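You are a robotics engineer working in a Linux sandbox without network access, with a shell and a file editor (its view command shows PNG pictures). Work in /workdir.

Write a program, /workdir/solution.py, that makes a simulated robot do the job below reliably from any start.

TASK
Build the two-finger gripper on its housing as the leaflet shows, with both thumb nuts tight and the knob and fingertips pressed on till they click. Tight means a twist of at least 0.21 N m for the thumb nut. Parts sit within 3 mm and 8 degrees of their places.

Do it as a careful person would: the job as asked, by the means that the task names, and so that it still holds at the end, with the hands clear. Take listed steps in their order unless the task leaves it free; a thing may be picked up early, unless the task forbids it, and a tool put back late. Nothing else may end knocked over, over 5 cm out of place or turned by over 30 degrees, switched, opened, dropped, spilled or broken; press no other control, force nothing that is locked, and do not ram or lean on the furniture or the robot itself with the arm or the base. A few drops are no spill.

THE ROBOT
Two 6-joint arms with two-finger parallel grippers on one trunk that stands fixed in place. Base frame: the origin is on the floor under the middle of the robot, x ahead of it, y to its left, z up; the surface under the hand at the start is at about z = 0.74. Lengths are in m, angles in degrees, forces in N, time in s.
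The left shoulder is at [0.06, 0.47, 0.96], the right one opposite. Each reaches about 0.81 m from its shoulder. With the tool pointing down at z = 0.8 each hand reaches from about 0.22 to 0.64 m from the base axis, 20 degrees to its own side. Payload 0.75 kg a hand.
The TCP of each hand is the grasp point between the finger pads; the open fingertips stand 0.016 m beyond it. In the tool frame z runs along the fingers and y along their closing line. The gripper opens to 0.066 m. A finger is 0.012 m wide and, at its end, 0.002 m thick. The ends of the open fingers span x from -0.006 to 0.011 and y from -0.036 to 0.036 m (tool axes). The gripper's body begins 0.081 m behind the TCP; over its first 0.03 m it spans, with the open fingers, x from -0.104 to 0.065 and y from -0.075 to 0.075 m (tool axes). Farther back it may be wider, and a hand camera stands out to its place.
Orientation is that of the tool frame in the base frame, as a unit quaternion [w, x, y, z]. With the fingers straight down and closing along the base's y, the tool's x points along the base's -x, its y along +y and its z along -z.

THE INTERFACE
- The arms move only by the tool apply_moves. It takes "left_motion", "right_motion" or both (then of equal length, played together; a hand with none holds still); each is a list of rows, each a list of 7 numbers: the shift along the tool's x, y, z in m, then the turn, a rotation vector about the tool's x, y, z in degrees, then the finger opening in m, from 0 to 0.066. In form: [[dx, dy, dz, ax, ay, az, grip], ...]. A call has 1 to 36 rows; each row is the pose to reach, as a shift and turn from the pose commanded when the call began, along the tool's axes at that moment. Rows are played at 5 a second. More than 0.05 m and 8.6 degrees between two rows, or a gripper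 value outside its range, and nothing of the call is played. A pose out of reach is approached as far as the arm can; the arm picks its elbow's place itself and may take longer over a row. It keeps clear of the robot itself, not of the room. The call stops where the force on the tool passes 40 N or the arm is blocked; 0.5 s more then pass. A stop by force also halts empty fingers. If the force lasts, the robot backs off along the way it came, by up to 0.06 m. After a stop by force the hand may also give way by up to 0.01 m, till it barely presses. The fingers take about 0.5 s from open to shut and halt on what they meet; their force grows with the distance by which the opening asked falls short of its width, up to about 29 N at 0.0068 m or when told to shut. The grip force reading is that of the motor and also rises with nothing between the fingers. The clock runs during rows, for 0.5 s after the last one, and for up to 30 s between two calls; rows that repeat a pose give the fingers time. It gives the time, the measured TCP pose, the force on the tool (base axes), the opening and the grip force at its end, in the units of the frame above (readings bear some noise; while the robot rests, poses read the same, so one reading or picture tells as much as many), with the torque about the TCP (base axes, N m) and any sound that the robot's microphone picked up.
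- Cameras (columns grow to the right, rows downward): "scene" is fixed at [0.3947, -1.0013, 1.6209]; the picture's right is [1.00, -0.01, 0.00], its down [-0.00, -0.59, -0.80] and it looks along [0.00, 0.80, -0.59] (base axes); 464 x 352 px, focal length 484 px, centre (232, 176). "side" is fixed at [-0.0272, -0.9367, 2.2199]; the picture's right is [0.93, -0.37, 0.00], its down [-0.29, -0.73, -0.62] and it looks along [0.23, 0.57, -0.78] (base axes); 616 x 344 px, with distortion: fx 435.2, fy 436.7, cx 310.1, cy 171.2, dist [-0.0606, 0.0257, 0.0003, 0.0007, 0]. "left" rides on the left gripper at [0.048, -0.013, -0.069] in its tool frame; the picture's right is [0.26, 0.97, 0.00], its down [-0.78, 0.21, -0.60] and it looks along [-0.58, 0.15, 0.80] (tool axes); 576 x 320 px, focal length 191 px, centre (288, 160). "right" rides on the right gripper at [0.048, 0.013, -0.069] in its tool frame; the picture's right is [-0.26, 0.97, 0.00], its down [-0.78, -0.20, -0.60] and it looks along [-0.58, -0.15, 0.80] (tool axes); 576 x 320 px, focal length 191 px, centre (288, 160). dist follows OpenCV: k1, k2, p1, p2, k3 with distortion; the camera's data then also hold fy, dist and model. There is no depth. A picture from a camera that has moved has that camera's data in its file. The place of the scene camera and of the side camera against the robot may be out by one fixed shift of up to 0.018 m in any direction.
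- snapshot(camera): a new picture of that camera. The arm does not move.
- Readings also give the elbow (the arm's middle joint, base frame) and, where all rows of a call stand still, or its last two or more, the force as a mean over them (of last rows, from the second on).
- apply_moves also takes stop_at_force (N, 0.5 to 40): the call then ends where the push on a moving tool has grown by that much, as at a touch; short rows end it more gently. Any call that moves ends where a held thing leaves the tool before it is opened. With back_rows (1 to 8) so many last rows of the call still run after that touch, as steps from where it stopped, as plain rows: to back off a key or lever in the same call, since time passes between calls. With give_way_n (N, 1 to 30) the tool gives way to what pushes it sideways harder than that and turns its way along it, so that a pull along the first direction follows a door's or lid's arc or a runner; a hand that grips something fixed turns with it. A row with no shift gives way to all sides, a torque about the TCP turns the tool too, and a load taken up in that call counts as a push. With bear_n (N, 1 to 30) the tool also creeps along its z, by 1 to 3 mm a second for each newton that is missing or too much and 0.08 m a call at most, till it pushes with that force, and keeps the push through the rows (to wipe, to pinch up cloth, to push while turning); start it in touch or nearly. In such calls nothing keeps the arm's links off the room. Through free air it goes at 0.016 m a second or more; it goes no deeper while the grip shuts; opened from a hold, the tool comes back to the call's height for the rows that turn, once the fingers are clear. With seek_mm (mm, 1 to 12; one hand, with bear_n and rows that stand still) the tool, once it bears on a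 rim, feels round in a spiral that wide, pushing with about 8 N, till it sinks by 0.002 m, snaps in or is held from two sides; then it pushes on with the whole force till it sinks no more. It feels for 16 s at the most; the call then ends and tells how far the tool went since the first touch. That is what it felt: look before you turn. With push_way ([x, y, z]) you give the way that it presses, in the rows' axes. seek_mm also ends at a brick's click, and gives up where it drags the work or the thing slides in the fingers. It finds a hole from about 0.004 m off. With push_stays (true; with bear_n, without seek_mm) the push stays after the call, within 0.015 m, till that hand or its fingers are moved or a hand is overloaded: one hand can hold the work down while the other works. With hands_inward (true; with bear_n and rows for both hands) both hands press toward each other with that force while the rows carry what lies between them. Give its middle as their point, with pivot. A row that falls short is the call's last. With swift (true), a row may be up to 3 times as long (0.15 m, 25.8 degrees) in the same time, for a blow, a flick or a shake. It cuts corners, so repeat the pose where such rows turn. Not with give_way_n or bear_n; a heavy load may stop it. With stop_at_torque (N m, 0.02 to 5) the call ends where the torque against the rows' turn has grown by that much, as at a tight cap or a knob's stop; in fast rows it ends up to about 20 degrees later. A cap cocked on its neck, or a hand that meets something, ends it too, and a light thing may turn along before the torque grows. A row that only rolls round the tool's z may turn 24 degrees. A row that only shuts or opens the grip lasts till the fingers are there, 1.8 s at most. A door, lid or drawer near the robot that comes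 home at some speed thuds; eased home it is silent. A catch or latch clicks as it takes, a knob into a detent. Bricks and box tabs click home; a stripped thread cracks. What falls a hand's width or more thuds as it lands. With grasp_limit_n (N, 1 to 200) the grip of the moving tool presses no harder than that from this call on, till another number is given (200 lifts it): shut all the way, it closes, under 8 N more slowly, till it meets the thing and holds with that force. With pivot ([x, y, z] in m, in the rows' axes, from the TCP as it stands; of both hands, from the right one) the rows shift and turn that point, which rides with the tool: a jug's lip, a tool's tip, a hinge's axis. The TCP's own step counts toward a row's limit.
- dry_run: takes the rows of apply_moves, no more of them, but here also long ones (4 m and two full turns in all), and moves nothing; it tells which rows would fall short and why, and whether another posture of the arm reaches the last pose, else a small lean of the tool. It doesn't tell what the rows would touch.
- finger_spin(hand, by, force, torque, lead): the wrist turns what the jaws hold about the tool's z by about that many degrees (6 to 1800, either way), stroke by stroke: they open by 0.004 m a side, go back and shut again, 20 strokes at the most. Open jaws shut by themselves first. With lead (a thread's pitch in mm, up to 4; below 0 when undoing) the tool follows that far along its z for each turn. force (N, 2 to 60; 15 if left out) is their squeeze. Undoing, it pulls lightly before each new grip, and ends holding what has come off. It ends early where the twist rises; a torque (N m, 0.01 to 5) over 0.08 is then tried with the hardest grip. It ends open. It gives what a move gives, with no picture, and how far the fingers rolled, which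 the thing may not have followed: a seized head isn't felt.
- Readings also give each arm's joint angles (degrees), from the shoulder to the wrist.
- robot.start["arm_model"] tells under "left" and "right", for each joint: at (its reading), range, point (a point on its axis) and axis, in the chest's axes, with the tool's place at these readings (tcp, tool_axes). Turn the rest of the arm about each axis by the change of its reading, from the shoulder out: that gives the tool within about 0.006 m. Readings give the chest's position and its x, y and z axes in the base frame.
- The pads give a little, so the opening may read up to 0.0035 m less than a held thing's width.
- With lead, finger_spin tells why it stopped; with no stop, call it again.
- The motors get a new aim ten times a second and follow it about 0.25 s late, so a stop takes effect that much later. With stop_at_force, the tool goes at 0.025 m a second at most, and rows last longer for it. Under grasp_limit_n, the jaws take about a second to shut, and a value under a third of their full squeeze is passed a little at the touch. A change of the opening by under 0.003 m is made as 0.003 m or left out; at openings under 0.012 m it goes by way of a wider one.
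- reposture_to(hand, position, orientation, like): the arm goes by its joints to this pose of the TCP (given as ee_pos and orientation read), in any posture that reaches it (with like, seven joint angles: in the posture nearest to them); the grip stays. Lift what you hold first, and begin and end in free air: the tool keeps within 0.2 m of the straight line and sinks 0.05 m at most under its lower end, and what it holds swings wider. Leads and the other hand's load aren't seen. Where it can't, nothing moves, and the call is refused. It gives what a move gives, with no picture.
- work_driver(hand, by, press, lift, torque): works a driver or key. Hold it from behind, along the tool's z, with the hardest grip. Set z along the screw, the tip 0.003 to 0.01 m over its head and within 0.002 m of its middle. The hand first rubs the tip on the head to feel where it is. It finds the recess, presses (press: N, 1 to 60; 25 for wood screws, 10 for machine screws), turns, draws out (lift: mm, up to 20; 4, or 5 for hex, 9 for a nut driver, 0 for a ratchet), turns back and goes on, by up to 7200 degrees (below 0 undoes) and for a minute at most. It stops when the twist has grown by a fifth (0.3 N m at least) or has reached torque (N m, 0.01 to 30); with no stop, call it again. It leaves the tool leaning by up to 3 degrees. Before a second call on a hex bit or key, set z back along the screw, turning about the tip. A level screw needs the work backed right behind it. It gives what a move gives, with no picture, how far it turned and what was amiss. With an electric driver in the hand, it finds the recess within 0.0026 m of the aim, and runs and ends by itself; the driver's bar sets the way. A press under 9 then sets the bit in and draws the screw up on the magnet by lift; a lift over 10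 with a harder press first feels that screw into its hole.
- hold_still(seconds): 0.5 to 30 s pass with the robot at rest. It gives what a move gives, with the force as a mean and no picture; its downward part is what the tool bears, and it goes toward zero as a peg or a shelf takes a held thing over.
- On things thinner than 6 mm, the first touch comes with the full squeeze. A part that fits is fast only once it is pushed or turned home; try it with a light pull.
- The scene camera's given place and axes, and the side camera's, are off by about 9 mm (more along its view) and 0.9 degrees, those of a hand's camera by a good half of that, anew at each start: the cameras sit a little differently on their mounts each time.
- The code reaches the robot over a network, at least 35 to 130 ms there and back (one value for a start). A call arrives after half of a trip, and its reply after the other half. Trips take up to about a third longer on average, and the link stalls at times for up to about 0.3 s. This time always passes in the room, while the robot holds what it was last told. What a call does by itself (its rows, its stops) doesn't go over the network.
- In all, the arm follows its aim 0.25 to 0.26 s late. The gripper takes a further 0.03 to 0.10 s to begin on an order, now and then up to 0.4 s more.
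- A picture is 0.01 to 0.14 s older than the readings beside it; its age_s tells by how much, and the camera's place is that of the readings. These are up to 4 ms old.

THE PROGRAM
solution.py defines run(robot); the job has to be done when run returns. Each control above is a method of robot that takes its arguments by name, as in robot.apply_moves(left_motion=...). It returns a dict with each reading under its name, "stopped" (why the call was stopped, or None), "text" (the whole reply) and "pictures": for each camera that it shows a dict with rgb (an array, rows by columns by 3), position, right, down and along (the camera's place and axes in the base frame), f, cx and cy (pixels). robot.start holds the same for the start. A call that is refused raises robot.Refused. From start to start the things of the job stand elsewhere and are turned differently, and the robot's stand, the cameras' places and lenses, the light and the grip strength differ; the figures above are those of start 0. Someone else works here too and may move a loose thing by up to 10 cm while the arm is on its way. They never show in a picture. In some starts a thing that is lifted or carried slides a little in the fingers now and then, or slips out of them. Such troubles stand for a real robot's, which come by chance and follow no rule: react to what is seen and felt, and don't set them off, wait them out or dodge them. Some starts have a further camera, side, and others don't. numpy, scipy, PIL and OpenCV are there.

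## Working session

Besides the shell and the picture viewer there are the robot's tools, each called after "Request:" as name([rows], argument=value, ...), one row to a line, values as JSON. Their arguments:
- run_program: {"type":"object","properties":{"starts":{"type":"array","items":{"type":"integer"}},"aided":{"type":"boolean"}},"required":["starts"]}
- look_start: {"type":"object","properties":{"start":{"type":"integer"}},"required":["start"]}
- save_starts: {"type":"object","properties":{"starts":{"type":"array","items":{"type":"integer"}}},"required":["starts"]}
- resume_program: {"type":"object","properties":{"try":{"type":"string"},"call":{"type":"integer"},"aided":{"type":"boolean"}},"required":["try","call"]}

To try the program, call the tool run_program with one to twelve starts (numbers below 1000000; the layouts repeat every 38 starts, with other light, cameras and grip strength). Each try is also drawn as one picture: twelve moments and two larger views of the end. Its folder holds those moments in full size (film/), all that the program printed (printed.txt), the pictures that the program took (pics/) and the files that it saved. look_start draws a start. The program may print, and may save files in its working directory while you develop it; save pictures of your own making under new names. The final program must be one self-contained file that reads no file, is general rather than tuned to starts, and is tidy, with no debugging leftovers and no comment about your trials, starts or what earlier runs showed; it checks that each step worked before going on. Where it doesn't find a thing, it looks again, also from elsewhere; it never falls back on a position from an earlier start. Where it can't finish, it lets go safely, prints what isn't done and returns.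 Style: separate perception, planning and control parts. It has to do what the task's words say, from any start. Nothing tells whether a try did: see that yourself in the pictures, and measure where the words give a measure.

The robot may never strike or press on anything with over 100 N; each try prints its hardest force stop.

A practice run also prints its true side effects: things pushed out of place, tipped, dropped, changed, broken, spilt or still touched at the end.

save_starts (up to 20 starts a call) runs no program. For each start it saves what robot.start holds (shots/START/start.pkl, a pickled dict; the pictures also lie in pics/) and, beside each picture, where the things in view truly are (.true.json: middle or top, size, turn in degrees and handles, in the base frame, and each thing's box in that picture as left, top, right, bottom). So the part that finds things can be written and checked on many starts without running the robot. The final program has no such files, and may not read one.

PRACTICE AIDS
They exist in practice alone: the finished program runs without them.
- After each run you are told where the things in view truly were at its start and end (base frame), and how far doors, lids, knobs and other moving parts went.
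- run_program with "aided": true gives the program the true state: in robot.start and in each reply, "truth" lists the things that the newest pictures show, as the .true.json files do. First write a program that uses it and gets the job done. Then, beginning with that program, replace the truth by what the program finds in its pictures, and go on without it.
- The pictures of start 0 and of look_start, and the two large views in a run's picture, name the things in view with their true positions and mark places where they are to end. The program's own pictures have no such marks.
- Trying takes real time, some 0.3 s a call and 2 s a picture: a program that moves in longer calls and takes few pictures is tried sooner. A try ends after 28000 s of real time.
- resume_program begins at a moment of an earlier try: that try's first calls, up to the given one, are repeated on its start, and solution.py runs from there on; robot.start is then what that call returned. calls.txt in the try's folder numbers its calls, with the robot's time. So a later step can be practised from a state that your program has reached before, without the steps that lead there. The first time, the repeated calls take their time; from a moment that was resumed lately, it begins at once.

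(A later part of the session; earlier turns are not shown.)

```bash
cd /workdir; cat src/j_job.py
```

```text
# ======================================================================================
# Control: taking parts and putting them down
# ======================================================================================

def grasp(cell, part, plan):
    """Grips a part as planned. Returns the arm."""
    scene, hold, arm = cell.scene, plan.hold, cell.use(plan.side)
    part.local = part.local @ inverse(part.pose()) @ plan.start

    def goal(height):
        return raised(part.pose() @ hold.local, height)

    cell.travel(arm, goal(HOVER), hold.opening(8 * MM))
    cell.confirm(arm, part)
    arm.glide(goal(HOVER - 10 * MM))
    if not arm.glide(goal(4 * MM), grip=hold.opening(6 * MM), rest=1) or np.abs(arm.error(goal(4 * MM), PAD)[:3]).max() > 6 * MM:
        cell.doubted.add(part)
        raise Blocked(f"the hand did not get down to the {part.kind.name}")
    cell.confirm(arm, part)
    arm.step(goal(0))
    arm.settle(goal(0), spread([0.8, 0.8, 1.0], 1.0))
    arm.set_grip(0)
    if arm.opening > hold.span + 1.5 * MM:
        arm.set_grip(0)
    note('  closed %.1f' % (arm.opening * 1e3), arm.reply[arm.side + '_grip_force'], mmdeg(arm.error(goal(0), PAD))) #D
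    part.narrowest = hold.width - 4.5 * MM
    if not part.narrowest < arm.opening < hold.span + 2 * MM:
        arm.set_grip(hold.opening(8 * MM))
        cell.doubted.add(part)
        raise Setback(f"the fingers did not close on the {part.kind.name}")
    scene.hand_over(part, arm)
    part.local = frame([0, -carry(part.local @ hold.local, PAD)[1], 0]) @ part.local
    scene.loosen(part, spread([0.4, 0.4, 0.3], [0.7, 1.0, 1.0 if part.kind.period else 0.01]))
    if not hold.exact:
        twist = twist_between(part.local, inverse(hold.squared), PAD)
        part.local = twisted(part.local, 0.6 * twist * [0, 0, 0, 1, 1, 1], PAD)
        scene.loosen(part, 0.4 * np.abs(twist) * [0, 0, 0, 1, 1, 1] + spread(0.5, 0.5), frame(PAD))
    return arm


def take(cell, part, plan):
    """Grips a part and lifts it. Returns the arm."""
    arm = grasp(cell, part, plan)
    cell.rise(arm, HOVER + max(part.rim - part.pose()[2, 3], 0))
    before = part.local.copy() #D
    cell.see(arm)
    note('  in hand', mmdeg(twist_between(before, part.local, PAD))) #D
    return arm


def lower(arm, goal, point, push, lowest):
    """Goes down toward a tool pose until something bears the push, a click is heard or point is at lowest above it.

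    Returns how high the point then is.
    """
    wanted = height = -arm.error(goal, point)[2]
    idle, clicks, softness = np.clip(arm.force[2] + 1, -2, 2), arm.clicks, arm.softness(point)[0]
    out = [] #D
    while height > lowest and arm.clicks == clicks:
        lead = height - wanted
        if lead > 3 * MM + push * softness or lead > 3 * MM and arm.force[2] > idle + push:
            break
        wanted = min(wanted, height) - (2.5 if lead < 8 * MM else 3.5) * MM
        borne = np.clip(2 * (lead - 2 * MM), 0, height - wanted)
        going = arm.bear(raised(goal, wanted + borne), point, borne / softness)
        height = -arm.error(goal, point)[2]
        e = arm.error(goal, point); out.append('%.1f/%.0f(%.1f,%.1f)%.0f' % (height * 1e3, (height - wanted) * 1e3, -e[0] * 1e3, -e[1] * 1e3, arm.force[2]) + ('r%.0f' % (arm.force[:2] @ unit(arm.pose()[:2, 3] - SHOULDERS[arm.side][:2])) if height - wanted > 4 * MM else '') + sound(arm.reply)) #D
        if not going:
            break
    note('  lower', ' '.join(out if len(out) < 12 else out[:4] + ['..'] + out[-7:])) #D
    if height - wanted > 3 * MM:
        arm.step(raised(goal, height - 1 * MM), free=False)
    return height


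def set_down(cell, arm, part, pose):
    """Puts the held part on the table at a pose, upright or lying."""
    def goal(height):
        tool = pose @ inverse(part.local)
        lowest = min(carry(pose, part.shape.corners)[:, 2].min(), carry(tool, hand_points(arm.opening)[0])[:, 2].min())
        return raised(tool, height + TABLE - lowest)

    cell.travel(arm, goal(HOVER))
    cell.see(arm)
    arm.glide(goal(4 * MM))
    lower(arm, goal(0), part.local[:3, 3], 3, -8 * MM)
    cell.check_hold(arm)
    stood, lying = part.pose(), tilt_of(pose) > 45
    arm.set_grip(arm.opening + 12 * MM)
    rests = frame(np.r_[(stood - pose)[:2, 3], 0]) @ pose if lying else about_z(yaw_of(stood), [*stood[:2, 3], TABLE])
    cell.scene.put(part, None, rests, spread([1.5, 1.5, 0.05], [0.02, 0.02, 2 if part.kind.period or lying else 0.01]))
    cell.rise(arm, HOVER)
    cell.confirm(arm, part)


# ======================================================================================
# Control: screwing a thumb nut down
# ======================================================================================

class NutRunner:
    """Runs a nut that stands on its stud down in strokes, and tightens it."""

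    TIGHT, AIM = 0.24, 0.29

    def __init__(self, cell, seat, nut):
        self.cell, self.seat, self.nut = cell, seat, nut
        self.strokes = plan_strokes(self.axis(), cell.obstacles([nut]))
        if self.strokes is None:
            raise Setback("no hand can turn the thumb nut")
        self.arm = cell.use(self.strokes.side)
        note('STROKES', self.arm.side, self.strokes.lean, self.strokes.headings[[0, -1]]) #D

    def axis(self):
        return self.cell.housing.pose() @ frame(self.nut.local[:3, 3])

    def gap(self):
        return self.nut.local[2, 3] - self.seat.local[2, 3]

    def tool(self, heading, firm=False):
        return self.strokes.tool(self.axis(), heading, firm)

    def look(self):
        self.cell.scene.loosen(self.nut, spread([0.02, 0.02, 0.6], 0.01))
        self.cell.scene.loosen(self.cell.housing, spread([0.7, 0.7, 0], [0, 0, 0.5]))
        self.cell.confirm(self.arm, self.cell.housing)

    def come_down(self, heading, firm=False):
        self.cell.travel(self.arm, raised(self.tool(heading, firm), 25 * MM), self.strokes.hold.opening(Strokes.GAP))
        self.look()
        self.arm.glide(self.tool(heading, firm), rest=1)
        self.look()

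    def grip(self, heading, firm=False):
        self.arm.settle(self.tool(heading, firm), spread([0.8, 0.8, 1.5], 1), tries=4)
        self.arm.set_grip(0)
        if abs(self.arm.opening - self.strokes.hold.width + 1.5 * MM) > 3.5 * MM:
            self.let_go()
            raise Setback("the fingers did not close on the thumb nut")

    def let_go(self):
        return self.arm.set_grip(self.strokes.hold.opening(Strokes.GAP))

    def sweep(self, headings, sink=0.0, **options):
        """Carries the hand round the nut. False where it was stopped."""
        arm = self.arm
        if self.strokes.lean:
            return arm.follow([arm.joints_for(raised(self.tool(h), -sink)) for h in headings[1:]], free=False, **options)
        if sink:
            arm.step(raised(self.tool(headings[0]), -sink), free=False)
        return arm.roll(headings[0] - headings[-1], 22 if options.pop("swift", False) else 8, **options)

    def run_down(self):
        """Strokes until the twist rises. Returns the angle that the hand turned."""
        headings, turned = self.strokes.headings, 0.0
        self.come_down(headings[0])
        while True:
            self.grip(headings[0])
            free = self.sweep(headings, 2 * MM * (self.gap() > self.seat.release - 1 * MM), stop_at_torque=0.1)
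            angle = (headings[0] - self.strokes.heading(self.axis(), self.arm.pose()) + 20) % 360 - 20
            note('  stroke %.0f gap %.1f' % (angle, self.gap() * 1e3), mmdeg(self.arm.error(self.tool(headings[0] - angle), PAD))[:3], self.arm.force, self.arm.moment, 'g %.1f' % (self.arm.opening * 1e3), sound(self.arm.reply)) #D
            turned += angle
            self.nut.local = raised(self.nut.local, -min(THREAD_PITCH * angle / 360, max(self.gap(), 0)))
            if not self.let_go() or not free or turned > 2600:
                self.cell.rise(self.arm, 25 * MM)
                self.look()
                return turned
            self.sweep(headings[::-1], swift=True)
            self.look()

    def tighten(self):
        """Turns on in short steps. Returns the twist reached, against what the empty hand reads on the same way."""
        arm, headings = self.arm, self.strokes.headings
        headings = headings[max(len(headings) // 2 - 3, 0)] - np.arange(0, min(46, np.ptp(headings) + 1), 5)
        self.come_down(headings[0], True)

        def turn_to(heading):
            return arm.follow([arm.joints_for(self.tool(heading, True))], free=False)

        idle = []
        for heading in headings[1:]:
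            turn_to(heading)
            idle.append(arm.moment[2])
        for heading in headings[-2::-3]:
            turn_to(heading)
        arm.step(self.tool(headings[0], True))
        self.grip(headings[0], True)
        twist = 0.0
        out = [] #D
        for heading in headings[1:]:
            going = turn_to(heading)
            astray = np.linalg.norm(arm.error(self.tool(self.strokes.heading(self.axis(), arm.pose()), True), PAD)[:2])
            twist = max(twist, arm.moment[2] - np.mean(idle))
            out.append('%.0f:M%.2f e%.1f F%.0f%s' % (wrap(headings[0] - self.strokes.heading(self.axis(), arm.pose())), arm.moment[2], astray * 1e3, np.hypot(*arm.force[:2]), sound(arm.reply))) #D
            if twist > self.AIM or astray > 3.5 * MM or not going:
                break
        note('  tighten %.2f idle' % twist, np.array(idle), ' | '.join(out)) #D
        self.let_go()
        self.cell.rise(arm, 25 * MM)
        self.look()
        return twist

    def run(self):
        """Returns the twist at which the nut was left."""
        turned = 0.0
        for _ in range(8):
            turned += self.run_down()
            note('  run down %.0f gap %.1f' % (turned, self.gap() * 1e3)) #D
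            for enough in (self.AIM - 0.02, self.TIGHT) if self.gap() < 1.8 * MM else ():
                twist = self.tighten()
                if twist > enough:
                    return twist
            if turned > 2600:
                break
        raise Setback("the thumb nut did not get tight")


# ======================================================================================
# The job
# ======================================================================================

NUDGES = np.array([(0, 0, 0), (0, 0, 0), (0.8, 0, 0), (-0.8, 0, 0), (0, 0.8, 0), (0, -0.8, 0)]) * MM
HOME = 3.5 * MM
ELBOW_ROOM = Shape(block("white", 180, 180, 0, 10), spacing=200)


class Job:
    """Builds the gripper, seat by seat in the leaflet's order."""

    def __init__(self, cell):
        self.cell, self.scene, self.housing = cell, cell.scene, cell.housing
        self.placed, self.done, self.twists = {}, [], []
        self.plan, self.failed = None, []

    def build(self):
        if not self.cell.surveyed:
            self.cell.survey()
        for seat in SEATS[len(self.done):]:
            checkpoint(self) #D
            self.persist(self.complete, seat)
            self.done.append(seat)
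        checkpoint(self) #D
        for seat in self.done:
            if seat.kind is FINGERTIP:
                self.persist(self.true_up, seat)

    def persist(self, step, seat):
        """Takes a step for a seat, and takes it up again after each setback."""
        self.failed = []
        for tries_left in range(8, -1, -1):
            try:
                return step(seat)
            except Setback as setback:
                note('SETBACK', setback) #D
                print(f"Setback with the {seat.kind.name}: {setback}.")
                if isinstance(setback, Blocked) and self.plan:
                    self.failed.append(self.plan)
                self.draw_back()
                if not tries_left:
                    raise setback

    def draw_back(self):
        for arm in self.cell.arms.values():
            if arm not in self.cell.parked:
                try:
                    self.cell.rise(arm, np.clip(0.92 - arm.pose()[2, 3], 0.015, 0.05))
                except Setback:
                    pass

    def complete(self, seat):
        cell = self.cell
        cell.doubted -= set(self.placed.values())
        for part in self.scene.things:
            if part.kind is seat.kind and (part.lost or part in cell.doubted) and seat not in self.placed:
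                self.look_in_seat(seat, part)
        cell.find_lost((seat.kind, HOUSING, HOLDER))
        if self.housing.lost:
            raise Setback("the housing was not found")
        if seat not in self.placed:
            self.fit(seat, *self.fetch(seat))
        if seat.how == "screw":
            self.twists.append(NutRunner(cell, seat, self.placed[seat]).run())
        elif seat.how == "click" and not self.placed[seat].clicked:
            self.press(seat, self.placed[seat])

    def look_in_seat(self, seat, part):
        """Sees whether a part that went missing over its seat has fallen into it."""
        place = self.place_of(seat)
        offset = (inverse(self.housing.pose()) @ part.pose() - place)[:3, 3]
        if np.hypot(*offset[:2]) < 0.02 and offset[2] > -0.01 and not part.searches and not self.housing.lost:
            self.cell.doubted.discard(part)
            self.lodge(seat, part, place)
            try:
                self.inspect(seat, part)
            except Setback:
                pass

    def place_of(self, seat):
        """Where on the housing a part belongs, given where the sliding part under it has come to lie."""
        if not seat.on:
            return seat.local
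        shift = (self.placed[seat.on].local @ inverse(seat.on.local) @ seat.local)[:2, 3] - seat.local[:2, 3]
        return frame(np.r_[shift, 0]) @ seat.local

    def goals(self, seat):
        return alike(seat.kind, self.housing.pose() @ raised(self.place_of(seat), seat.release))

    def spots(self, part):
        return free_spots(part.kind, self.cell.obstacles([part]), self.scene.table)

    def fetch(self, seat):
        """Gets a part for a seat into a hand. Returns the arm, the part and its goal."""
        cell, rise = self.cell, seat.entry + 16 * MM
        for arm in cell.arms.values():
            part = cell.held(arm)
            if part:
                hold = self.plan.hold = copy.copy(self.plan.hold)
                hold.local = inverse(part.local)
                cost, goal = best_stance(arm.side, hold, self.goals(seat), cell.obstacles(), 2.5 * MM, rise)
                if part.kind is seat.kind and hold.exact and self.plan not in self.failed and cost < 10:
                    return cell.use(arm.side), part, goal
                self.put_away(arm, part)
        for _ in range(8):
            parts = [t for t in self.scene.things if t.kind is seat.kind and not t.gone() and t not in self.placed.values()]
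            if not parts:
                raise Setback(f"the {seat.kind.name} was not found")
            early = self.shut_in(seat)
            part, self.plan, direct = (*early, False) if early else self.choose(seat, parts, rise)
< truncated lines 330-361 >
...s([part]), self.failed)
            options += [(plan.cost, part, plan, True)] if plan else []
        for part in parts if not options or min(o[0] for o in options) > 11 else ():
            legs = plan_staging(kind, part.pose(), self.spots(part), goals, rise, cell.obstacles([part]))
            if legs:
                options.append((max(leg.cost + leg.hold.cost for leg in legs) + 4, part, legs[0], False))
        if options:
            return min(options, key=lambda o: o[0])[1:]
        for part in parts:
            fixed = cell.obstacles(self.loose() + [part])
            legs = plan_staging(kind, part.pose(), free_spots(kind, fixed, self.scene.table), goals, rise, fixed)
            for other in self.loose() if legs else ():
                if other is not part and hinders((other.shape, other.pose()), kind, legs):
                    kept = cell.obstacles(more=[(ELBOW_ROOM, legs[0].start), (ELBOW_ROOM, legs[0].goal)])
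                    spots = free_spots(other.kind, kept, self.scene.table)
                    plan = plan_removal(other.kind, other.pose(), spots, cell.obstacles([other]))
                    if plan:
                        return other, plan, False
        cell.doubted.update(parts + fallen)
        raise Setback(f"the {kind.name} can't be reached")

    def shut_in(self, seat):
        """A part that will be hard to get at once a seat is filled, and a transfer that takes it away. None if there is none."""
        cell, filled = self.cell, (seat.kind.shape, self.housing.pose() @ seat.local)
        wanted = [later.kind for later in SEATS[SEATS.index(seat) + 1:]]
        for part in self.loose():
            if part.kind in wanted and np.linalg.norm(part.middle() - self.housing.middle()) < 0.26:
                then = min([t.cost for t in ways_to_take(part.kind, part.pose(), cell.obstacles([part], [filled]))] + [np.inf])
                plan = then > 8 and plan_removal(part.kind, part.pose(), self.spots(part), cell.obstacles([part]))
                if plan and plan.cost < then - 3:
                    return part, plan
        return None

    def fit(self, seat, arm, part, goal):
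        """Puts the held part into its seat and lets go."""
        cell, housing = self.cell, self.housing
        way_round = frame(R=(inverse(housing.pose()) @ goal)[:3, :3])
        if seat.on:
            self.scene.loosen(self.placed[seat.on], spread([1.2, 0.2, 0.1], 0.2))

        def place():
            return frame(self.place_of(seat)[:3, 3]) @ way_round

        def tool(height):
            return housing.pose() @ raised(place(), height) @ inverse(part.local)

        def gap():
            return twist_between(housing.pose() @ place(), part.pose(), part.pose()[:3, 3])

        clear = max(seat.entry + 16 * MM, self.scene.with_load(housing).high[2] + 10 * MM - seat.local[2, 3])
        for attempt, nudge in enumerate(NUDGES):
            if part.shape.radius > 0.05:
                self.look_past(arm, tool(clear))
            if part.shape.radius > 0.05 or not attempt:
                cell.travel(arm, drawn_in(arm.side, tool(clear), 0, 0))
                cell.confirm(arm, housing)
                arm.glide(tool(seat.entry + 11 * MM))
            arm.step(tool(seat.entry + 7 * MM), rest=1)
            seen = cell.confirm(arm, housing).get(part, Fit())
            if 0 < seen.quality < FAIR - 0.1 or not self.has_room(arm, tool(seat.release)):
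                raise Blocked(f"the {part.kind.name} has shifted too far in the fingers")
            for height in (4 * MM, 2 * MM):
                arm.step(frame(nudge) @ tool(seat.entry + height))
            arm.settle(frame(nudge) @ tool(seat.entry + 2 * MM), spread([0.5, 0.5, 1.3], 0.7), part.local[:3, 3])
            note('  entry', mmdeg(arm.error(frame(nudge) @ tool(seat.entry + 2 * MM), part.local[:3, 3]))) #D
            above = arm.pose()[2, 3]
            if self.insert(seat, arm, part, frame(nudge) @ tool(0)):
                break
            seen = cell.see(arm).get(part, Fit())
            note('  DOWN', mmdeg(gap())) #D
            if self.is_home(seat, gap()) and not 0 < seen.quality < FAIR - 0.1:
                break
            cell.rise(arm, above + 8 * MM - arm.pose()[2, 3])
        else:
            raise Blocked(f"the {part.kind.name} did not go in")
        if seat.how == "screw":
            self.start_thread(arm, part)
        if seat.slides and (part.clicked or seat.how != "click"):
            self.centre(seat, arm, part)
        height = 0 if part.clicked or seat.how not in ("click", "screw") else gap()[2]
        self.let_go(arm)
        self.lodge(seat, part, raised(place(), height))
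        cell.rise(arm, HOVER)
        self.inspect(seat, part, arm)

    def look_past(self, arm, tool):
        """Looks at the housing from beside a tool pose at which the held part hides it."""
        across = np.r_[tool[:2, 1], 0] * np.sign(arm.mount[1, 3])
        for shift in (-65 * MM, 100 * MM):
            pose = frame(shift * across) @ tool
            if reachable(arm.side, pose, 2 * MM) and self.cell.obstacles().clearance(pose, *self.cell.outline(arm)) > 8 * MM:
                self.cell.travel(arm, pose)
                self.cell.confirm(arm, self.housing)
                return

    def insert(self, seat, arm, part, goal):
        """Brings the held part down into its seat. True where its depth or its click leaves no doubt that it is in."""
        point, clicks = part.local[:3, 3], arm.clicks
        engaged = {"slide": HOME, "click": seat.entry / 2}.get(seat.how)
        height = lower(arm, goal, point, 5, seat.release if seat.how == "drop" else -6 * MM)
        self.cell.check_hold(arm)
        if engaged and height > engaged and arm.clicks == clicks:
            arm.seek(8, 3)
            height, part.shaken = -arm.error(goal, point)[2], True
            note('  SEEK', -mmdeg(arm.error(goal, point)), sound(arm.reply)[:150]) #D
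            if seat.how == "slide" and engaged < height < seat.entry - 5 * MM:
                height = lower(arm, goal, point, 5, -6 * MM)
            elif seat.how == "click" and arm.clicks == clicks:
                self.cell.see(arm)
        if seat.how == "click" and height < engaged and arm.clicks == clicks and tilt_of(part.pose()) < 10:
            lower(arm, goal, point, 24, -2 * MM)
            part.shaken = True
        self.cell.check_hold(arm)
        part.clicked = seat.how == "click" and arm.clicks > clicks
        home = part.clicked or seat.how == "slide" and height < engaged
        part.shaken = part.shaken and not home
        return home

    def overhang(self, seat, part):
        """How far a part lies from its place along the racks."""
        return (inverse(self.housing.pose()) @ part.pose() - seat.local)[0, 3]

    def centre(self, seat, arm, part):
        """Slides a held part that is a rack, or rides on one, to its place."""
        self.cell.see(arm)
        goal = frame(-self.overhang(seat, part) * self.housing.pose()[:3, 0]) @ arm.pose()
        before = self.overhang(seat, part) #D
        arm.settle(goal, spread([0.6, 0.6, 1.5], 1.5), part.local[:3, 3], 3)
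        note('  centre %.1f -> %.1f' % (before * 1e3, self.overhang(seat, part) * 1e3)) #D
        while seat.on:
            seat, carrier = seat.on, self.placed[seat.on]
            carrier.local = frame([-self.overhang(seat, carrier), 0, 0]) @ carrier.local

    def true_up(self, seat):
        """Measures where a fingertip has come to stand, and slides its rack back if that is off its place."""
        self.complete(seat)
        cell, part = self.cell, self.placed[seat]
        for _ in range(3):
            self.inspect(seat, part)
            note('  OVERHANG %.1f' % (self.overhang(seat, part) * 1e3)) #D
            plans = abs(self.overhang(seat, part)) > 1.6 * MM and best_holds(
                holds_of(part.kind, True), alike(part.kind, part.pose()), cell.obstacles([part]), 6 * MM, HOVER)
            if not plans:
                return
            self.plan = plans[0]
            arm = grasp(cell, part, self.plan)
            self.centre(seat, arm, part)
            self.let_go(arm)
            self.lodge(seat, part, seat.local)
            cell.rise(arm, HOVER)

    def let_go(self, arm):
        """Opens the fingers as wide as there is room for, and keeps them clear of the part."""
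        pose, obstacles = arm.pose(), self.cell.obstacles()
        openings = [self.plan.hold.opening(gap * MM) for gap in (7, 4.5, 2.5)]
        rooms = [obstacles.clearance([raised(pose, h) for h in (0, 0.012, 0.03)], *hand_points(o), 1.5 * MM) for o in openings]
        arm.set_grip(next(o for o, room in zip(openings, rooms) if room > rooms[-1] - 0.3 * MM))
        note('  let go', mmdeg(arm.error(pose, PAD))) if np.abs(arm.error(pose, PAD)[:2]).max() > 1.2 * MM else 0 #D
        arm.settle(raised(pose, 2 * MM), spread([1.3, 1.3, 6], 3), tries=2)

    def lodge(self, seat, part, place):
        doubt = spread([1.2 if seat.slides else 0.3, 0.6 if seat.on else 0.3, 2], [0.5, 0.5, 1 if part.kind.period else 0.01])
        self.scene.put(part, self.housing, place, doubt)
        self.placed[seat] = part

    def has_room(self, arm, tool):
        room = self.cell.obstacles().clearance(tool, *hand_points(arm.opening + 2 * MM))
        return reachable(arm.side, tool, -2 * MM) and room > -2 * MM

    @staticmethod
    def is_home(seat, gap):
        """Whether a held part that is this far from its place may be let go."""
        highest = {"click": seat.entry / 2 + 1 * MM, "drop": seat.entry - 4 * MM, "screw": seat.entry}.get(seat.how, HOME)
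        lowest = seat.release - 2.5 * MM if seat.how == "screw" else -np.inf
        may_miss = seat.how == "click" or seat.how == "screw" and gap[2] > seat.entry - 1.3 * MM
        return (lowest < gap[2] < highest and np.linalg.norm(gap[3:5]) < np.radians(8)
                and np.linalg.norm(gap[:2]) < (1.8 if may_miss else 3.2) * MM)

    def start_thread(self, arm, nut):
        """Gives the held nut its first turn, as far as the hand has room."""
        obstacles, outline = self.cell.obstacles(), hand_points(self.plan.hold.opening(Strokes.GAP))
        path = []
        for angle in range(0, 121, 8):
            tool = raised(nut.pose(), -2 * MM) @ about_z(-angle) @ inverse(nut.local)
            in_reach = reachable(arm.side, np.array([tool, raised(tool, HOVER)])).all()
            if not in_reach or obstacles.clearance(tool, *outline) < 1.5 * MM:
                break
            path.append(arm.joints_for(tool))
        if path:
            arm.follow(path, free=False)
        note('  first stroke', 8 * len(path), arm.force, arm.moment, sound(arm.reply)) #D

    def inspect(self, seat, part, arm=None):
        """Makes sure by sight that a part sits in its place: from the hand that let it go, and if need be from elsewhere."""
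        scene, place = self.scene, part.local

        def judge(view):
            before, results = scene.state(), []
            for lift in np.arange(0, seat.entry + 3 * MM, 5 * MM):
                self.lodge(seat, part, raised(place, lift))
                fits = scene.observe(view)
                fit = fits.get(part, Fit())
                results.append((fit.quality - 0.08 * (lift > 0) if fit.seen > 5 else -1, scene.state()))
                record(self.cell, view, fits) if not lift else 0 #D
                scene.restore(before)
                if results[0][0] > SURE:
                    break
            quality, state = max(results, key=lambda r: r[0])
            if quality > FAIR:
                scene.restore(state)
            note('  SEATED', part.kind.name, mmdeg(twist_between(seat.local, part.local, seat.local[:3, 3]))[:3], *['%.2f' % r[0] for r in results]) #D
            return quality

        def stands_high():
            return part.local[2, 3] - seat.local[2, 3] > 3.3 * MM and seat.how not in ("click", "screw")

        quality = judge(arm.look()) if arm else 0
        if quality < FAIR + 0.05 or stands_high():
            quality = max([quality] + [judge(view) for view in self.cell.views_of(part.middle(), 0.09, 2)])
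        if 0 <= quality < FAIR - 0.04:
            del self.placed[seat]
            scene.put(part, None, part.pose(), spread(1, 1))
            part.lost = True
            raise Setback(f"the {part.kind.name} is not in its place")
        if stands_high():
            del self.placed[seat]
            part.rim = self.housing.pose()[2, 3] + seat.local[2, 3] + seat.entry - 20 * MM
            raise Setback(f"the {part.kind.name} is not all the way in")

    def press(self, seat, part):
        """Presses on a part with the shut fingers until it clicks; after failures off its middle, as it may be cocked."""
        cell, aside = self.cell, 4 * NUDGES[len(self.failed) % len(NUDGES)]

        def top():
            return carry(self.housing.pose(), np.r_[part.local[:2, 3], seat.local[2, 3] + part.shape.high[2]] + aside)

        plan = plan_press(top(), cell.obstacles([part]))
        if plan is None:
            raise Setback(f"no hand can press the {part.kind.name} on")
        side, pose, point = plan
        arm = cell.use(side)

        def tool(height):
            return frame(top() + height * UP - pose[:3, :3] @ point, pose[:3, :3])

        cell.travel(arm, tool(seat.entry + 22 * MM), 0.03)
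        self.scene.loosen(part, spread([0.3, 0.3, 1], 0.3))
        cell.confirm(arm, self.housing)
        arm.set_grip(0)
        arm.glide(tool(seat.entry + 3 * MM))
        arm.settle(tool(seat.entry + 3 * MM), spread([1, 1, 1.5], 1.5), point)
        clicks = arm.clicks
        height = lower(arm, tool(0), point, 27, -4 * MM)
        cell.rise(arm, HOVER)
        arm.set_grip(0.04)
        part.local = raised(part.local, seat.local[2, 3] - part.local[2, 3])
        self.inspect(seat, part, arm)
        part.clicked = arm.clicks > clicks or max(height, part.local[2, 3] - seat.local[2, 3]) < 1 * MM
        if not part.clicked:
            raise Blocked(f"the {part.kind.name} did not click")

    def withdraw(self):
        """Stands down whatever a hand still holds, and takes both hands out of the way."""
        for arm in self.cell.arms.values():
            try:
                if self.cell.held(arm):
                    self.put_away(arm, self.cell.held(arm))
                elif arm.grip < arm.opening - 3 * MM:
                    arm.set_grip(arm.opening + 10 * MM)
                self.cell.park(arm)
            except Exception as trouble:
                print(f"The {arm.side} hand is not out of the way: {trouble}.")


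def run(robot):
    job = Job(Cell(robot))
    try:
        job.build()
        print("The gripper is built; the thumb nuts took {:.2f} and {:.2f} N m.".format(*job.twists))
    except Exception as trouble:
        left = ", ".join(seat.kind.name for seat in SEATS[len(job.done):])
        print(f"Not finished: {trouble}. Still to be done: {left or 'the last check of the fingertips'}.")
    job.withdraw()
```

```bash
cd /workdir; cat src/h_control.py src/i_cell.py; cat dev/mk.sh
```

```text
# ======================================================================================
# Control: one arm
# ======================================================================================

class Slack:
    """How far an arm's joints rest from their aims: a sag, a friction band round it and a tremor (degrees)."""

    TREMOR, TREMOR_TRAVEL = spread(0.55, 0.14), 4 * MM
    DOUBT = np.array([0.03, 0.15, 0.12, 0.05, 0.08, 0.05])

    def __init__(self, side):
        self.side = side
        self.x = np.zeros(18)
        self.P = np.diag(np.r_[self.DOUBT, 0.6 * self.DOUBT, np.full(6, 0.2)] ** 2)

    def band(self, q):
        out = np.hypot(*(forward(self.side, q)[:2, 3] - SHOULDERS[self.side][:2]))
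        return (np.array([0, 0.1 + 2.7 * out, 0.22, 0, 0.18, 0]) + self.x[:6],
                np.maximum(np.array([0.16, 0.5 + 1.35 * out, 0.42, 0.15, 0.18, 0.17]) + self.x[6:12], 0.05))

    def tremor(self, q):
        J = jacobian(self.side, q, forward(self.side, q)[:3, 3])
        M = np.degrees(np.linalg.solve(J.T @ J + 1e-5 * np.eye(6), J.T * self.TREMOR))
        return M @ M.T

    def lasting(self, aims):
        """The share of the present tremor that outlasts a move through these aims."""
        travel = np.linalg.norm(np.diff(forward(self.side, aims)[:, :3, 3], axis=0), axis=1).sum()
        return max(1 - travel / self.TREMOR_TRAVEL, 0.0)

    def loosen(self, share):
        self.P[range(6), range(6)] += (share * self.DOUBT) ** 2

    def move(self, aims):
        keep = self.lasting(aims)
        F = np.r_[np.ones(12), np.full(6, keep)]
        self.x, self.P = F * self.x, self.P * np.outer(F, F)
        self.P[12:, 12:] += (1 - keep ** 2) * self.tremor(aims[-1])
        self.loosen(np.sqrt(min(0.01 + np.abs(aims[-1] - aims[0])[:3].sum() / 80, 0.5)))

    def learn(self, q, aim, ways):
        """Takes in where the joints came to rest; ways tells how each turned last, 0 for not at all."""
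        sag, half = self.band(q)
        off = q - aim - sag - self.x[12:]
        ways = np.where(ways != 0, ways, -np.sign(off) * (np.abs(off) > half))
        used = np.flatnonzero(ways)
        A = np.hstack([np.eye(6), -np.diag(ways), np.eye(6)])[used]
        gain = self.P @ A.T @ np.linalg.inv(A @ self.P @ A.T + 0.05 ** 2 * np.eye(len(used)))
        self.x = self.x + gain @ (off + ways * half)[used]
        self.P = self.P - gain @ A @ self.P


class Arm:
    """Moves one arm by its joints, allowing for their slack and for the calibration that the scene keeps."""

    STIFFNESS = np.array([300.0, 230.0, 290.0, 125.0, 125.0, 125.0])  # N m for each radian

    def __init__(self, robot, side):
        self.robot, self.side, self.slack = robot, side, Slack(side)
        self.signs = np.array([1, 1, 1, 1, 1, 1]) if side == "right" else np.array([-1, 1, 1, -1, 1, -1])
        self.offsets, self.flex, self.clicks = np.zeros(6), np.zeros(6), 0
        self.read(robot.start)
        self.mount = inverse(self.read_pose) @ picture_pose(robot.start["pictures"][side])
        self.aim, self.anchored, self.grip = self.q.copy(), False, min(self.opening, FULL_OPENING)

    def read(self, reply):
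        def value(name):
            return np.array(reply[f"{self.side}_{name}"], float)

        w, x, y, z = value("orientation")
        self.read_pose = frame(value("ee_pos"), Rotation.from_quat([x, y, z, w]).as_matrix())
        q, tcp = value("joint angles")[[0, 1, 3, 4, 5, 6]] * self.signs, self.read_pose[:3, 3]
        J = jacobian(self.side, q, tcp)[:3] * np.radians(1)
        self.q = q + J.T @ np.linalg.solve(J @ J.T + np.eye(3) * (1.5 * MM) ** 2, tcp - forward(self.side, q)[:3, 3])
        self.force, self.moment = value("contact_force"), value("moment")
        self.opening, self.reply = float(value("opening")), reply
        self.clicks += any("heard" in line and ("snap" in line or "click" in line) for line in reply.get("text", "").splitlines())

    def corrected(self, q, read_pose):
        return forward(self.side, q + self.offsets) @ inverse(forward(self.side, q)) @ read_pose

    def pose(self):
        return self.corrected(self.q, self.read_pose)

    def joints_for(self, T):
        return backward(self.side, T) - self.offsets

    def error(self, goal, point):
        """The twist that takes the tool to goal, about a point given in the tool's frame."""
        pose = self.pose()
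        return twist_between(pose, goal, carry(pose, point))

    def look(self):
        return View(self.robot.snapshot(camera=self.side)["pictures"][self.side], self)

    def anchor(self):
        """Makes the commanded pose a known one, so that rows can be reckoned from it. For free air only."""
        T = forward(self.side, self.q - self.slack.band(self.q)[0])
        x, y, z, w = Rotation.from_matrix(T[:3, :3]).as_quat().tolist()
        try:
            self.read(self.robot.reposture_to(hand=self.side, position=T[:3, 3].tolist(), orientation=[w, x, y, z]))
        except self.robot.Refused:
            return
        self.aim, self.anchored = backward(self.side, T), True

    def play(self, aims, grip=None, **options):
        """Sends joint aims as rows. False where the robot stopped or fell short."""
        self.grip = self.grip if grip is None else float(np.clip(grip, 0, FULL_OPENING))
        for first in range(0, len(aims), 36):
            part = np.array(aims[first:first + 36])
            steps = inverse(forward(self.side, self.aim)) @ forward(self.side, part)
            rows = [[*T[:3, 3].tolist(), *np.degrees(turn_of(T)).tolist(), self.grip] for T in steps]
            try:
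                reply = self.robot.apply_moves(**{self.side + "_motion": rows}, **options)
            except self.robot.Refused:
                note('REFUSED', rows) #D
                return False
            self.read(reply)
            self.slack.move(np.vstack([self.aim, part]))
            self.aim = part[-1]
            if reply["stopped"] or "commanded pose is now" in reply["text"] or "out of reach" in reply["text"]:
                self._guess_aim(0.75)
                return False
        return True

    def _guess_aim(self, sag_share, lead=0.0):
        """Reckons the aim from the readings, after a call in which the robot has changed it."""
        self.aim, self.anchored = self.q - sag_share * self.slack.band(self.q)[0] + lead, False
        self.slack.loosen(1.5)

    def _rows_to(self, start, end, swift):
        a, b = forward(self.side, np.array([start, end]))
        size = max(np.linalg.norm(b[:3, 3] - a[:3, 3]) / 0.047, np.degrees(np.linalg.norm(turn_of(inverse(a) @ b))) / 8.2)
        count = int(size / (3 if swift else 1)) + 1
        return [start + (end - start) * (k + 1) / count for k in range(count)]

    def follow(self, path, grip=None, rest=0, free=True, **options):
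        """Goes through joint postures, each aim leading by the slack of the way that its joint turns."""
        tremor = np.sqrt(np.diag(self.slack.tremor(path[-1])))
        aims, aim, last, run = [], self.aim, self.q.copy(), np.zeros(6)
        for q in path:
            sag, half = self.slack.band(q)
            step = q - last
            lead = np.clip(step / (0.6 * tremor), -1, 1)
            lead[1] = np.sign(step[1]) if abs(step[1]) > 0.04 else np.clip((aim - q + sag)[1] / half[1], -1, 1)
            aim = q - sag + lead * half
            aim = aim - self.slack.x[12:] * self.slack.lasting(np.array([self.aim, aim]))
            aim[2] = max(aim[2], JOINT_LOW[2] + 4)
            aims += self._rows_to(aims[-1] if aims else self.aim, aim, options.get("swift"))
            run = np.where(run * step > 0, run + step, np.where(np.abs(lead) == 1, step, 0))
            last = np.where(np.abs(lead) == 1, q, last)
        before = self.q
        done = self.play(aims + [aim] * rest, grip, **options)
        if done and free:
            gone = self.q - before if len(path) == 1 else run / 10
            self.slack.learn(self.q, self.aim, np.where((np.abs(lead) == 1) & (gone * lead > 0.07), lead, 0))
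        return done

    def line(self, goal, step):
        """Postures along the straight line to a pose."""
        start = self.pose()
        twist = twist_between(start, goal, start[:3, 3])
        count = int(max(np.linalg.norm(twist[:3]) / step, np.degrees(np.linalg.norm(twist[3:])) / (step * 400))) + 1
        drift = self.q - self.joints_for(start)
        return [self.joints_for(twisted(start, twist * (k + 1) / count, start[:3, 3])) + drift for k in range(count)]

    def glide(self, goal, step=8 * MM, **options):
        return self.follow(self.line(goal, step), **options)

    def step(self, goal, **options):
        return self.follow(self.line(goal, 1.0), **options)

    def softness(self, point):
        """How far a point of the tool gives for each newton that pushes it up, and the joints with it."""
        levers = jacobian(self.side, self.q, carry(self.pose(), point))[2]
        return levers @ (levers / self.STIFFNESS), np.degrees(levers / self.STIFFNESS)

    def bear(self, goal, point, force):
        """Aims at a pose, and beyond it so that a point of the tool pushes straight down with that force."""
        return self.follow([self.line(goal, 1.0)[-1] - force * self.softness(point)[1]], free=False)

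    def trim(self, goal, point, allowed):
        """The posture that puts a point of the tool within allowed of goal, sparing the joints with most slack."""
        J = jacobian(self.side, self.q + self.offsets, carry(self.pose(), point)) * np.radians(1) / allowed[:, None]
        error = self.error(goal, point) / allowed
        for still in ([1, 2], [1], []):
            used = [k for k in range(6) if k not in still]
            change = np.zeros(6)
            change[used] = np.linalg.solve(J[:, used].T @ J[:, used] + 0.5 * np.eye(len(used)), J[:, used].T @ error)
            if np.abs(J @ change - error).max() < 0.7:
                break
        return self.q + change

    def settle(self, goal, allowed, point=PAD, tries=6):
        """Trims the tool in free air until it is within allowed of goal."""
        for _ in range(tries):
            if (np.abs(self.error(goal, point)) < allowed).all():
                return True
            self.follow([self.trim(goal, point, allowed)])
        return bool((np.abs(self.error(goal, point)) < allowed).all())

    def set_grip(self, opening):
        done = self.play([self.aim] * 2, opening, grasp_limit_n=200)
        self.slack.loosen(1)
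        return done

    def seek(self, force, width):
        """Pushes straight down with that force and feels for the opening within width (mm)."""
        way = -self.pose()[2, :3]
        if self.play([self.aim] * 2, bear_n=force, seek_mm=width, push_way=way.tolist()):
            self._guess_aim(1.0, self.slack.band(self.q)[1] * np.eye(6)[1] - force * self.softness(PAD)[1])

    def roll(self, degrees, pace, **options):
        """Turns the last joint alone, by up to pace degrees a row."""
        count = int(np.ceil(abs(degrees) / pace - 1e-6))
        return self.play([self.aim + np.eye(6)[5] * degrees * (k + 1) / count for k in range(count)], **options)


# ======================================================================================
# Control: both arms among the things
# ======================================================================================

class Setback(Exception):
    """A step did not go as planned."""


class Blocked(Setback):
    """A setback that the same plan would likely meet again."""


class Cell:
    """The robot's arms and what is known of the things before it."""

    def __init__(self, robot):
        self.arms = {side: Arm(robot, side) for side in SHOULDERS}
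        self.scene = scene = Scene(list(self.arms.values()))
        self.parked, self.doubted, self.surveyed = set(), set(), False
        self.housing = scene.add(HOUSING)
        for kind in INVENTORY:
            thing = scene.add(kind)
            if kind is HOLDER:
                self.holder = thing
                for peg in PEGS:
                    scene.put(scene.add(WASHER), thing, peg, ON_PEG)

    def held(self, arm):
        return next((t for t in self.scene.things if t.parent is arm and not t.lost), None)

    def obstacles(self, but=(), more=()):
        bodies = [(ARM_BASES, frame(TABLE * UP))] + self.scene.fixtures + self.scene.standing(but) + list(more)
        if not self.surveyed:
            bodies.append((UNSEEN, frame(TABLE * UP)))
        elif self.housing.lost:
            top = self.scene.with_load(self.housing).high[2] / MM
            bodies.append((Shape(block("slate", 380, 300, 0, top), spacing=200), self.housing.pose()))
        return Obstacles(bodies)

    def outline(self, arm):
        points, margins = hand_points(max(arm.grip, arm.opening))
        part = self.held(arm)
        if part:
            load = carry(part.local, part.shape.points[::7])
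            points, margins = np.vstack([points, load]), np.r_[margins, np.zeros(len(load))]
        return points, margins

    def check_hold(self, arm):
        """Makes sure that the held part is still there. One that has sunk away and been caught by a narrower end is let go."""
        part = self.held(arm)
        if part and arm.opening < part.narrowest:
            self.scene.put(part, None, part.pose(), spread(1, 1))
            part.lost = True
            note('  slip, opening %.1f' % (arm.opening * 1e3), arm.pose()[:3, 3]) #D
            arm.set_grip(part.narrowest + 4 * MM)
            raise Setback(f"the {part.kind.name} slipped out of the fingers")

    def rise(self, arm, height):
        """Lifts the hand straight up, or as near to that as it can reach."""
        goal = drawn_in(arm.side, raised(arm.pose(), height), 0, 0)
        arm.glide(goal, free=False)
        self.check_hold(arm)
        if not arm.anchored:
            arm.anchor()
        if arm.error(goal, PAD)[2] > 6 * MM:
            note('  rise short', mmdeg(arm.error(goal, PAD))) #D
            arm.glide(goal, free=False)
            self.check_hold(arm)

    def travel(self, arm, goal, opening=None):
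        if not arm.anchored:
            arm.anchor()
        if opening is not None:
            arm.grip = opening
        route = plan_route(arm.side, arm.pose(), goal, self.obstacles(), *self.outline(arm))
        if route is None:
            raise Blocked("the hand has no free way")
        self.parked.discard(arm)
        arrived = arm.follow([q - arm.offsets for q in route], swift=True, rest=1)
        note('travel stopped', sound(arm.reply), arm.force, arm.opening) if not arrived else 0 #D
        self.check_hold(arm)
        if not arrived:
            raise Blocked("the hand was stopped on its way")

    def park(self, arm):
        if arm not in self.parked:
            self.travel(arm, frame([0.30, SHOULDERS[arm.side][1], 1.03], leaning(0, 10)))
            self.parked.add(arm)

    def sides(self):
        """Both sides, first that of an arm that is not parked."""
        return sorted(self.arms, key=lambda side: self.arms[side] in self.parked)

    def use(self, side):
        """The arm of that side, once the other is out of its way."""
        for arm in self.arms.values():
            if arm.side != side:
                self.park(arm)
        return self.arms[side]

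    def see(self, arm, thing=None):
        """Takes a picture in, with an eye to the held part and to one more thing. Returns how well each thing fitted it."""
        self.check_hold(arm)
        scene, view, part = self.scene, arm.look(), self.held(arm)
        T0 = view.T.copy() #D
        scene.follow(arm, view.q)
        if part:
            scene.track(view, part)
        if thing:
            scene.catch(view, thing)
        fits = scene.observe(view)
        for seen, fit in fits.items():
            if isinstance(seen, Thing) and seen.parent is None and fit.seen > 15:
                (self.doubted.add if fit.quality < seen.least - 0.2 else self.doubted.discard)(seen)
        record(self, view, fits, T0) #D
        return fits

    def confirm(self, arm, thing):
        """Looks at a thing and makes sure that it, and what stands near it, is where it was."""
        fits = self.see(arm, thing if thing.parent is None else thing.parent)
        fit = fits.get(thing, Fit())
        if fit.seen > 5 and fit.quality < thing.least:
            self.doubted.add(thing)
            raise Setback(f"the {thing.kind.name} is not where it was")
        if not self.held(arm) and any(np.linalg.norm(t.middle() - thing.middle()) < 0.12 for t in self.doubted):
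            raise Setback(f"something beside the {thing.kind.name} is not where it was")
        return fits

    def views_from(self, side, poses):
        """Pictures from those of the tool poses that a hand gets to."""
        views = []
        for pose in poses:
            try:
                self.travel(self.use(side), pose, FULL_OPENING)
            except Blocked:
                note('  no view') #D
                continue
            views.append(self.arms[side].look())
            record(self, views[-1]) #D
        return views

    def sweep(self, height, swing):
        """Pictures of the whole table."""
        views, obstacles, outline = [], self.obstacles(), hand_points(FULL_OPENING)
        for side in self.sides():
            if not self.held(self.arms[side]):
                poses = [pose for pose in sweep_poses(side, height, swing) if obstacles.clearance(pose, *outline) > 12 * MM]
                views += self.views_from(side, poses)
        return views

    def views_of(self, point, distance, count, sides=SHOULDERS):
        """Pictures of a point from several sides, by a hand that holds nothing."""
        outlines = {side: hand_points(FULL_OPENING) for side in sides if not self.held(self.arms[side])}
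        return self.views_from(*viewpoints(point, distance, count, self.obstacles(), outlines))

    def survey(self):
        """Finds the housing, by it each arm's errors, and then everything else."""
        survey = Survey(self.scene)
        for height, swing in SWEEP_VARIANTS:
            survey.add(self.sweep(height, swing))
            if self.housing.lost and survey.locate(self.housing):
                for side in self.sides():
                    survey.calibrate(self.housing, self.views_of(self.housing.middle(), 0.14, 3, [side]))
                survey.lay_out(self.housing)
                self.surveyed = True
            if self.surveyed and self.identify(survey, WHOLE_TABLE):
                break
        if not self.surveyed:
            raise Setback("the housing was not found")

    def identify(self, survey, region):
        """Enters the lost things that a survey shows in a region, after a closer look where it leaves doubt."""
        lost = [thing for thing in self.scene.things if thing.lost]
        for thing in lost:
            if thing.kind is WASHER and not self.holder.lost:
                survey.find_on_pegs(thing, self.holder)
            found = survey.candidates(thing, region) if thing.lost else []
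            note('  find', thing.kind.name, *['%.0f e%.2f c%.2f %s' % (f.score, f.edges, f.colour, f.middle[:2] * 1e3) for f in found[:2]]) if not found or not found[0].certain or region is not WHOLE_TABLE else 0 #D
            if found and found[0].certain:
                survey.enter(thing, found[0])
        for thing in lost:
            tried = []
            while thing.lost and len(tried) < 3:
                fresh = [s.middle[:2] for s in survey.candidates(thing, region)
                         if s.score > 0 and all(np.linalg.norm(s.middle[:2] - place) > 0.025 for place in tried)]
                if not fresh:
                    break
                tried.append(fresh[0])
                survey.add(self.views_of(np.r_[fresh[0], TABLE + 0.01], 0.11 + thing.shape.radius / 2, 3))
                for sighting in survey.candidates(thing, around(fresh[0], 0.04))[:1]:
                    note('  again', thing.kind.name, '%.0f e%.2f c%.2f %s' % (sighting.score, sighting.edges, sighting.colour, sighting.middle[:2] * 1e3), sighting.likely) #D
                    if sighting.score > 6:
                        survey.enter(thing, sighting)
        return not any(thing.lost for thing in lost)

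    def find_lost(self, kinds):
        """Looks for what is in doubt, and for lost things of these kinds: round the last place, then on the whole table."""
        self.doubted |= {self.holder for thing in self.doubted if thing.parent is self.holder}
        was = {thing: thing.middle() for thing in self.doubted}
        for thing in self.doubted:
            thing.lost, thing.searches = True, 0
        self.doubted, survey = set(), Survey(self.scene)
        wanted = [t for t in self.scene.things if t.lost and (t in was or t.kind in kinds) and t.searches < len(SWEEP_VARIANTS)]
        for thing in wanted:
            if thing.lost and thing.was_seen() and not thing.searches:
                place = thing.middle()[:2]
                survey.add(self.views_of(np.r_[place, TABLE], 0.21 if thing is self.housing else 0.155, 4))
                self.identify(survey, around(place, 0.15))
        wanted = [thing for thing in wanted if thing.lost]
        if wanted:
            height, swing = SWEEP_VARIANTS[wanted[0].searches]
            survey.add(self.sweep(height + 0.02, swing))
            self.identify(survey, WHOLE_TABLE)
            for thing in wanted:
                thing.searches = (thing.searches + 1) * thing.lost
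        for thing, middle in was.items():
            note('REFOUND', thing.kind.name, thing.lost, (thing.middle() - middle) * 1e3) #D
            if not thing.lost and np.linalg.norm(thing.middle() - middle) < 4 * MM:
                thing.least = max(thing.least - 0.12, 0.15)
#!/bin/bash
# usage: mk.sh ["extra python"] -> solution.py (dev build);  mk.sh final -> clean build
cd /workdir
if [ "$1" = final ]; then cat src/[a-z]*.py | grep -v '#D$' > solution.py
else (cat src/[a-z]*.py; grep -v -E '^(_f=None|def print|    global _f|    if _f is None|    builtins.print)' dev/devlib.py; cat dev/hooks.py; echo "$1") > solution.py; fi
python3 -c "compile(open('solution.py').read(),'s','exec')"
```

```bash
cd /workdir; ls runs/040_start58 | head -20; sed -n 405,450p runs/040_start58/calls.txt | cut -c1-200; cat src/g_planning3.py
```

```text
calls.txt
check.pkl
film
film.png
log.pks
log.txt
pics
printed.txt
solution.py
start.pkl
405 479.3 s apply_moves
406 480.5 s apply_moves
407 481.9 s apply_moves
408 482.1 s snapshot
409 487.9 s apply_moves
410 491.4 s apply_moves
411 491.5 s snapshot
412 492.7 s apply_moves
413 493.9 s apply_moves
414 494.0 s snapshot
415 495.0 s apply_moves
416 495.9 s apply_moves
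417 496.7 s apply_moves
418 497.5 s apply_moves
419 498.3 s apply_moves
420 499.1 s apply_moves
421 500.3 s apply_moves
422 501.7 s apply_moves
423 501.8 s snapshot
424 505.5 s apply_moves
425 505.6 s snapshot
426 507.5 s apply_moves
427 509.5 s apply_moves
428 510.3 s reposture_to
429 511.3 s apply_moves
430 513.9 s apply_moves
431 514.0 s snapshot
432 515.6 s apply_moves
433 516.4 s apply_moves
434 517.2 s apply_moves
435 518.0 s apply_moves
436 518.8 s apply_moves
437 520.4 s apply_moves
438 521.8 s apply_moves
439 521.9 s snapshot
440 524.0 s apply_moves
441 524.1 s snapshot
442 525.3 s apply_moves
443 526.5 s apply_moves
444 526.6 s snapshot
445 527.6 s apply_moves
446 528.4 s apply_moves
447 529.2 s apply_moves
448 530.4 s apply_moves
449 532.0 s apply_moves
450 532.1 s snapshot


# ======================================================================================
# Planning: where to look from, and how to turn a nut
# ======================================================================================

# The left hand's x, y, heading and lean for a sweep of the table; the right hand's are mirrored.
SWEEP = ((0.26, 0.44, -90, -20), (0.26, 0.35, -90, -20), (0.32, 0.36, -60, -20), (0.42, 0.36, 0, -20), (0.5, 0.36, 0, -20),
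         (0.5, 0.28, -30, -20), (0.54, 0.28, -60, -10), (0.54, 0.2, -60, 0), (0.5, 0.12, 0, 10), (0.42, 0.1, -40, -5),
         (0.34, 0.06, 10, -20), (0.3, 0.01, 0, -20), (0.3, 0.14, -30, -20))
# The heights and the turns of the heading by which one sweep differs from the next.
SWEEP_VARIANTS = ((0.9, 0), (0.93, 25), (0.89, -25))


def sweep_poses(side, height, swing):
    way = 1 if side == "left" else -1
    poses = [frame([x, way * y, height], leaning(way * (heading + swing), lean)) for x, y, heading, lean in SWEEP]
    return [T for T in poses if reachable(side, T)]


def viewpoints(point, distance, count, obstacles, outlines):
    """Of the arms with these outlines, the one that looks at a point best, and tool poses that face it from different sides."""
    looks = [(heading, lean) for heading in range(-180, 180, 30) for lean in (-15, 0, 15, 30, 42)]
    poses = np.array([frame(point - distance * R[:, 2], R) for R in (leaning(*look) for look in looks)])
    headings, leans = np.array(looks, float).T
    best = np.inf, None, []
    for side, outline in outlines.items():
        costs, chosen, total = posture_cost(side, poses, 0.01) + (leans / 20) ** 2, [], 0.0
        while len(chosen) < count and np.isfinite(costs.min()):
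            k = costs.argmin()
            if obstacles.clearance(poses[k], *outline) > 12 * MM:
                chosen, total = chosen + [k], total + costs[k]
                costs += 12 * np.exp(-(wrap(headings - headings[k]) / 40) ** 2)
            costs[k] = np.inf
        total += 30 * (count - len(chosen))
        if total < best[0]:
            best = total, side, sorted(poses[chosen], key=lambda T: backward(side, T)[5])
    return best[1:]


class Strokes:
    """The headings through which one hand, leaning by so much, can carry a nut round clockwise."""

    GAP = 7 * MM

    def __init__(self, side, lean, headings):
        self.side, self.lean, self.headings = side, lean, headings
        self.hold = Hold(NUT.grips[0], 0, lean, 11)

    def tool(self, nut, heading, firm=False):
        """An upright hand has the nut on its roll axis, unless the grip is to be firm."""
        return nut @ about_z(heading) @ self.hold.local @ frame([0 if self.lean else PAD[0] - (3 if firm else 0.5) * MM, 0, 0])

    def heading(self, nut, tool):
        return yaw_of((inverse(nut) @ tool)[:3, :3] @ leaning(0, self.lean).T)


def plan_strokes(nut, obstacles):
    """The strokes that screw a nut down soonest, or None."""
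    best = -np.inf, None
    for lean in (0, 8, 15, 22, 29, 36, 43):
        for side in SHOULDERS:
            strokes = Strokes(side, lean, np.arange(360, -361, -8.0))
            tools = np.array([strokes.tool(nut, heading) for heading in strokes.headings])
            q, outline = backward(side, tools), hand_points(strokes.hold.opening(Strokes.GAP))
            free = (reachable(side, tools, 11 * MM) & reachable(side, raised(tools, 25 * MM))
                    & (np.abs(q[:, 3]) < 70) & (np.abs(q[:, 5]) < 160))
            for k in np.flatnonzero(free):
                free[k] = obstacles.clearance([tools[k], raised(tools[k], -6 * MM)], *outline, 5 * MM) > 1.5 * MM
            ends = np.flatnonzero(np.diff(np.r_[0, free, 0]))
            for first, last in zip(ends[::2], ends[1::2]):
                spare = max(last - first - (12 if lean else 37), 0)
                run = slice(first + spare // 2, last - (spare + 1) // 2)
                tight = np.clip(1 - (REACH - wrist_distance(side, tools[run]).max()) / 0.04, 0, 1)
                score = 8 * (last - first - spare) - 0.6 * lean - 15 * tight + 30 * (lean == 0)
                if last - first > 3 and score > best[0]:
                    best = score, Strokes(side, lean, strokes.headings[run])
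    return best[1]
```

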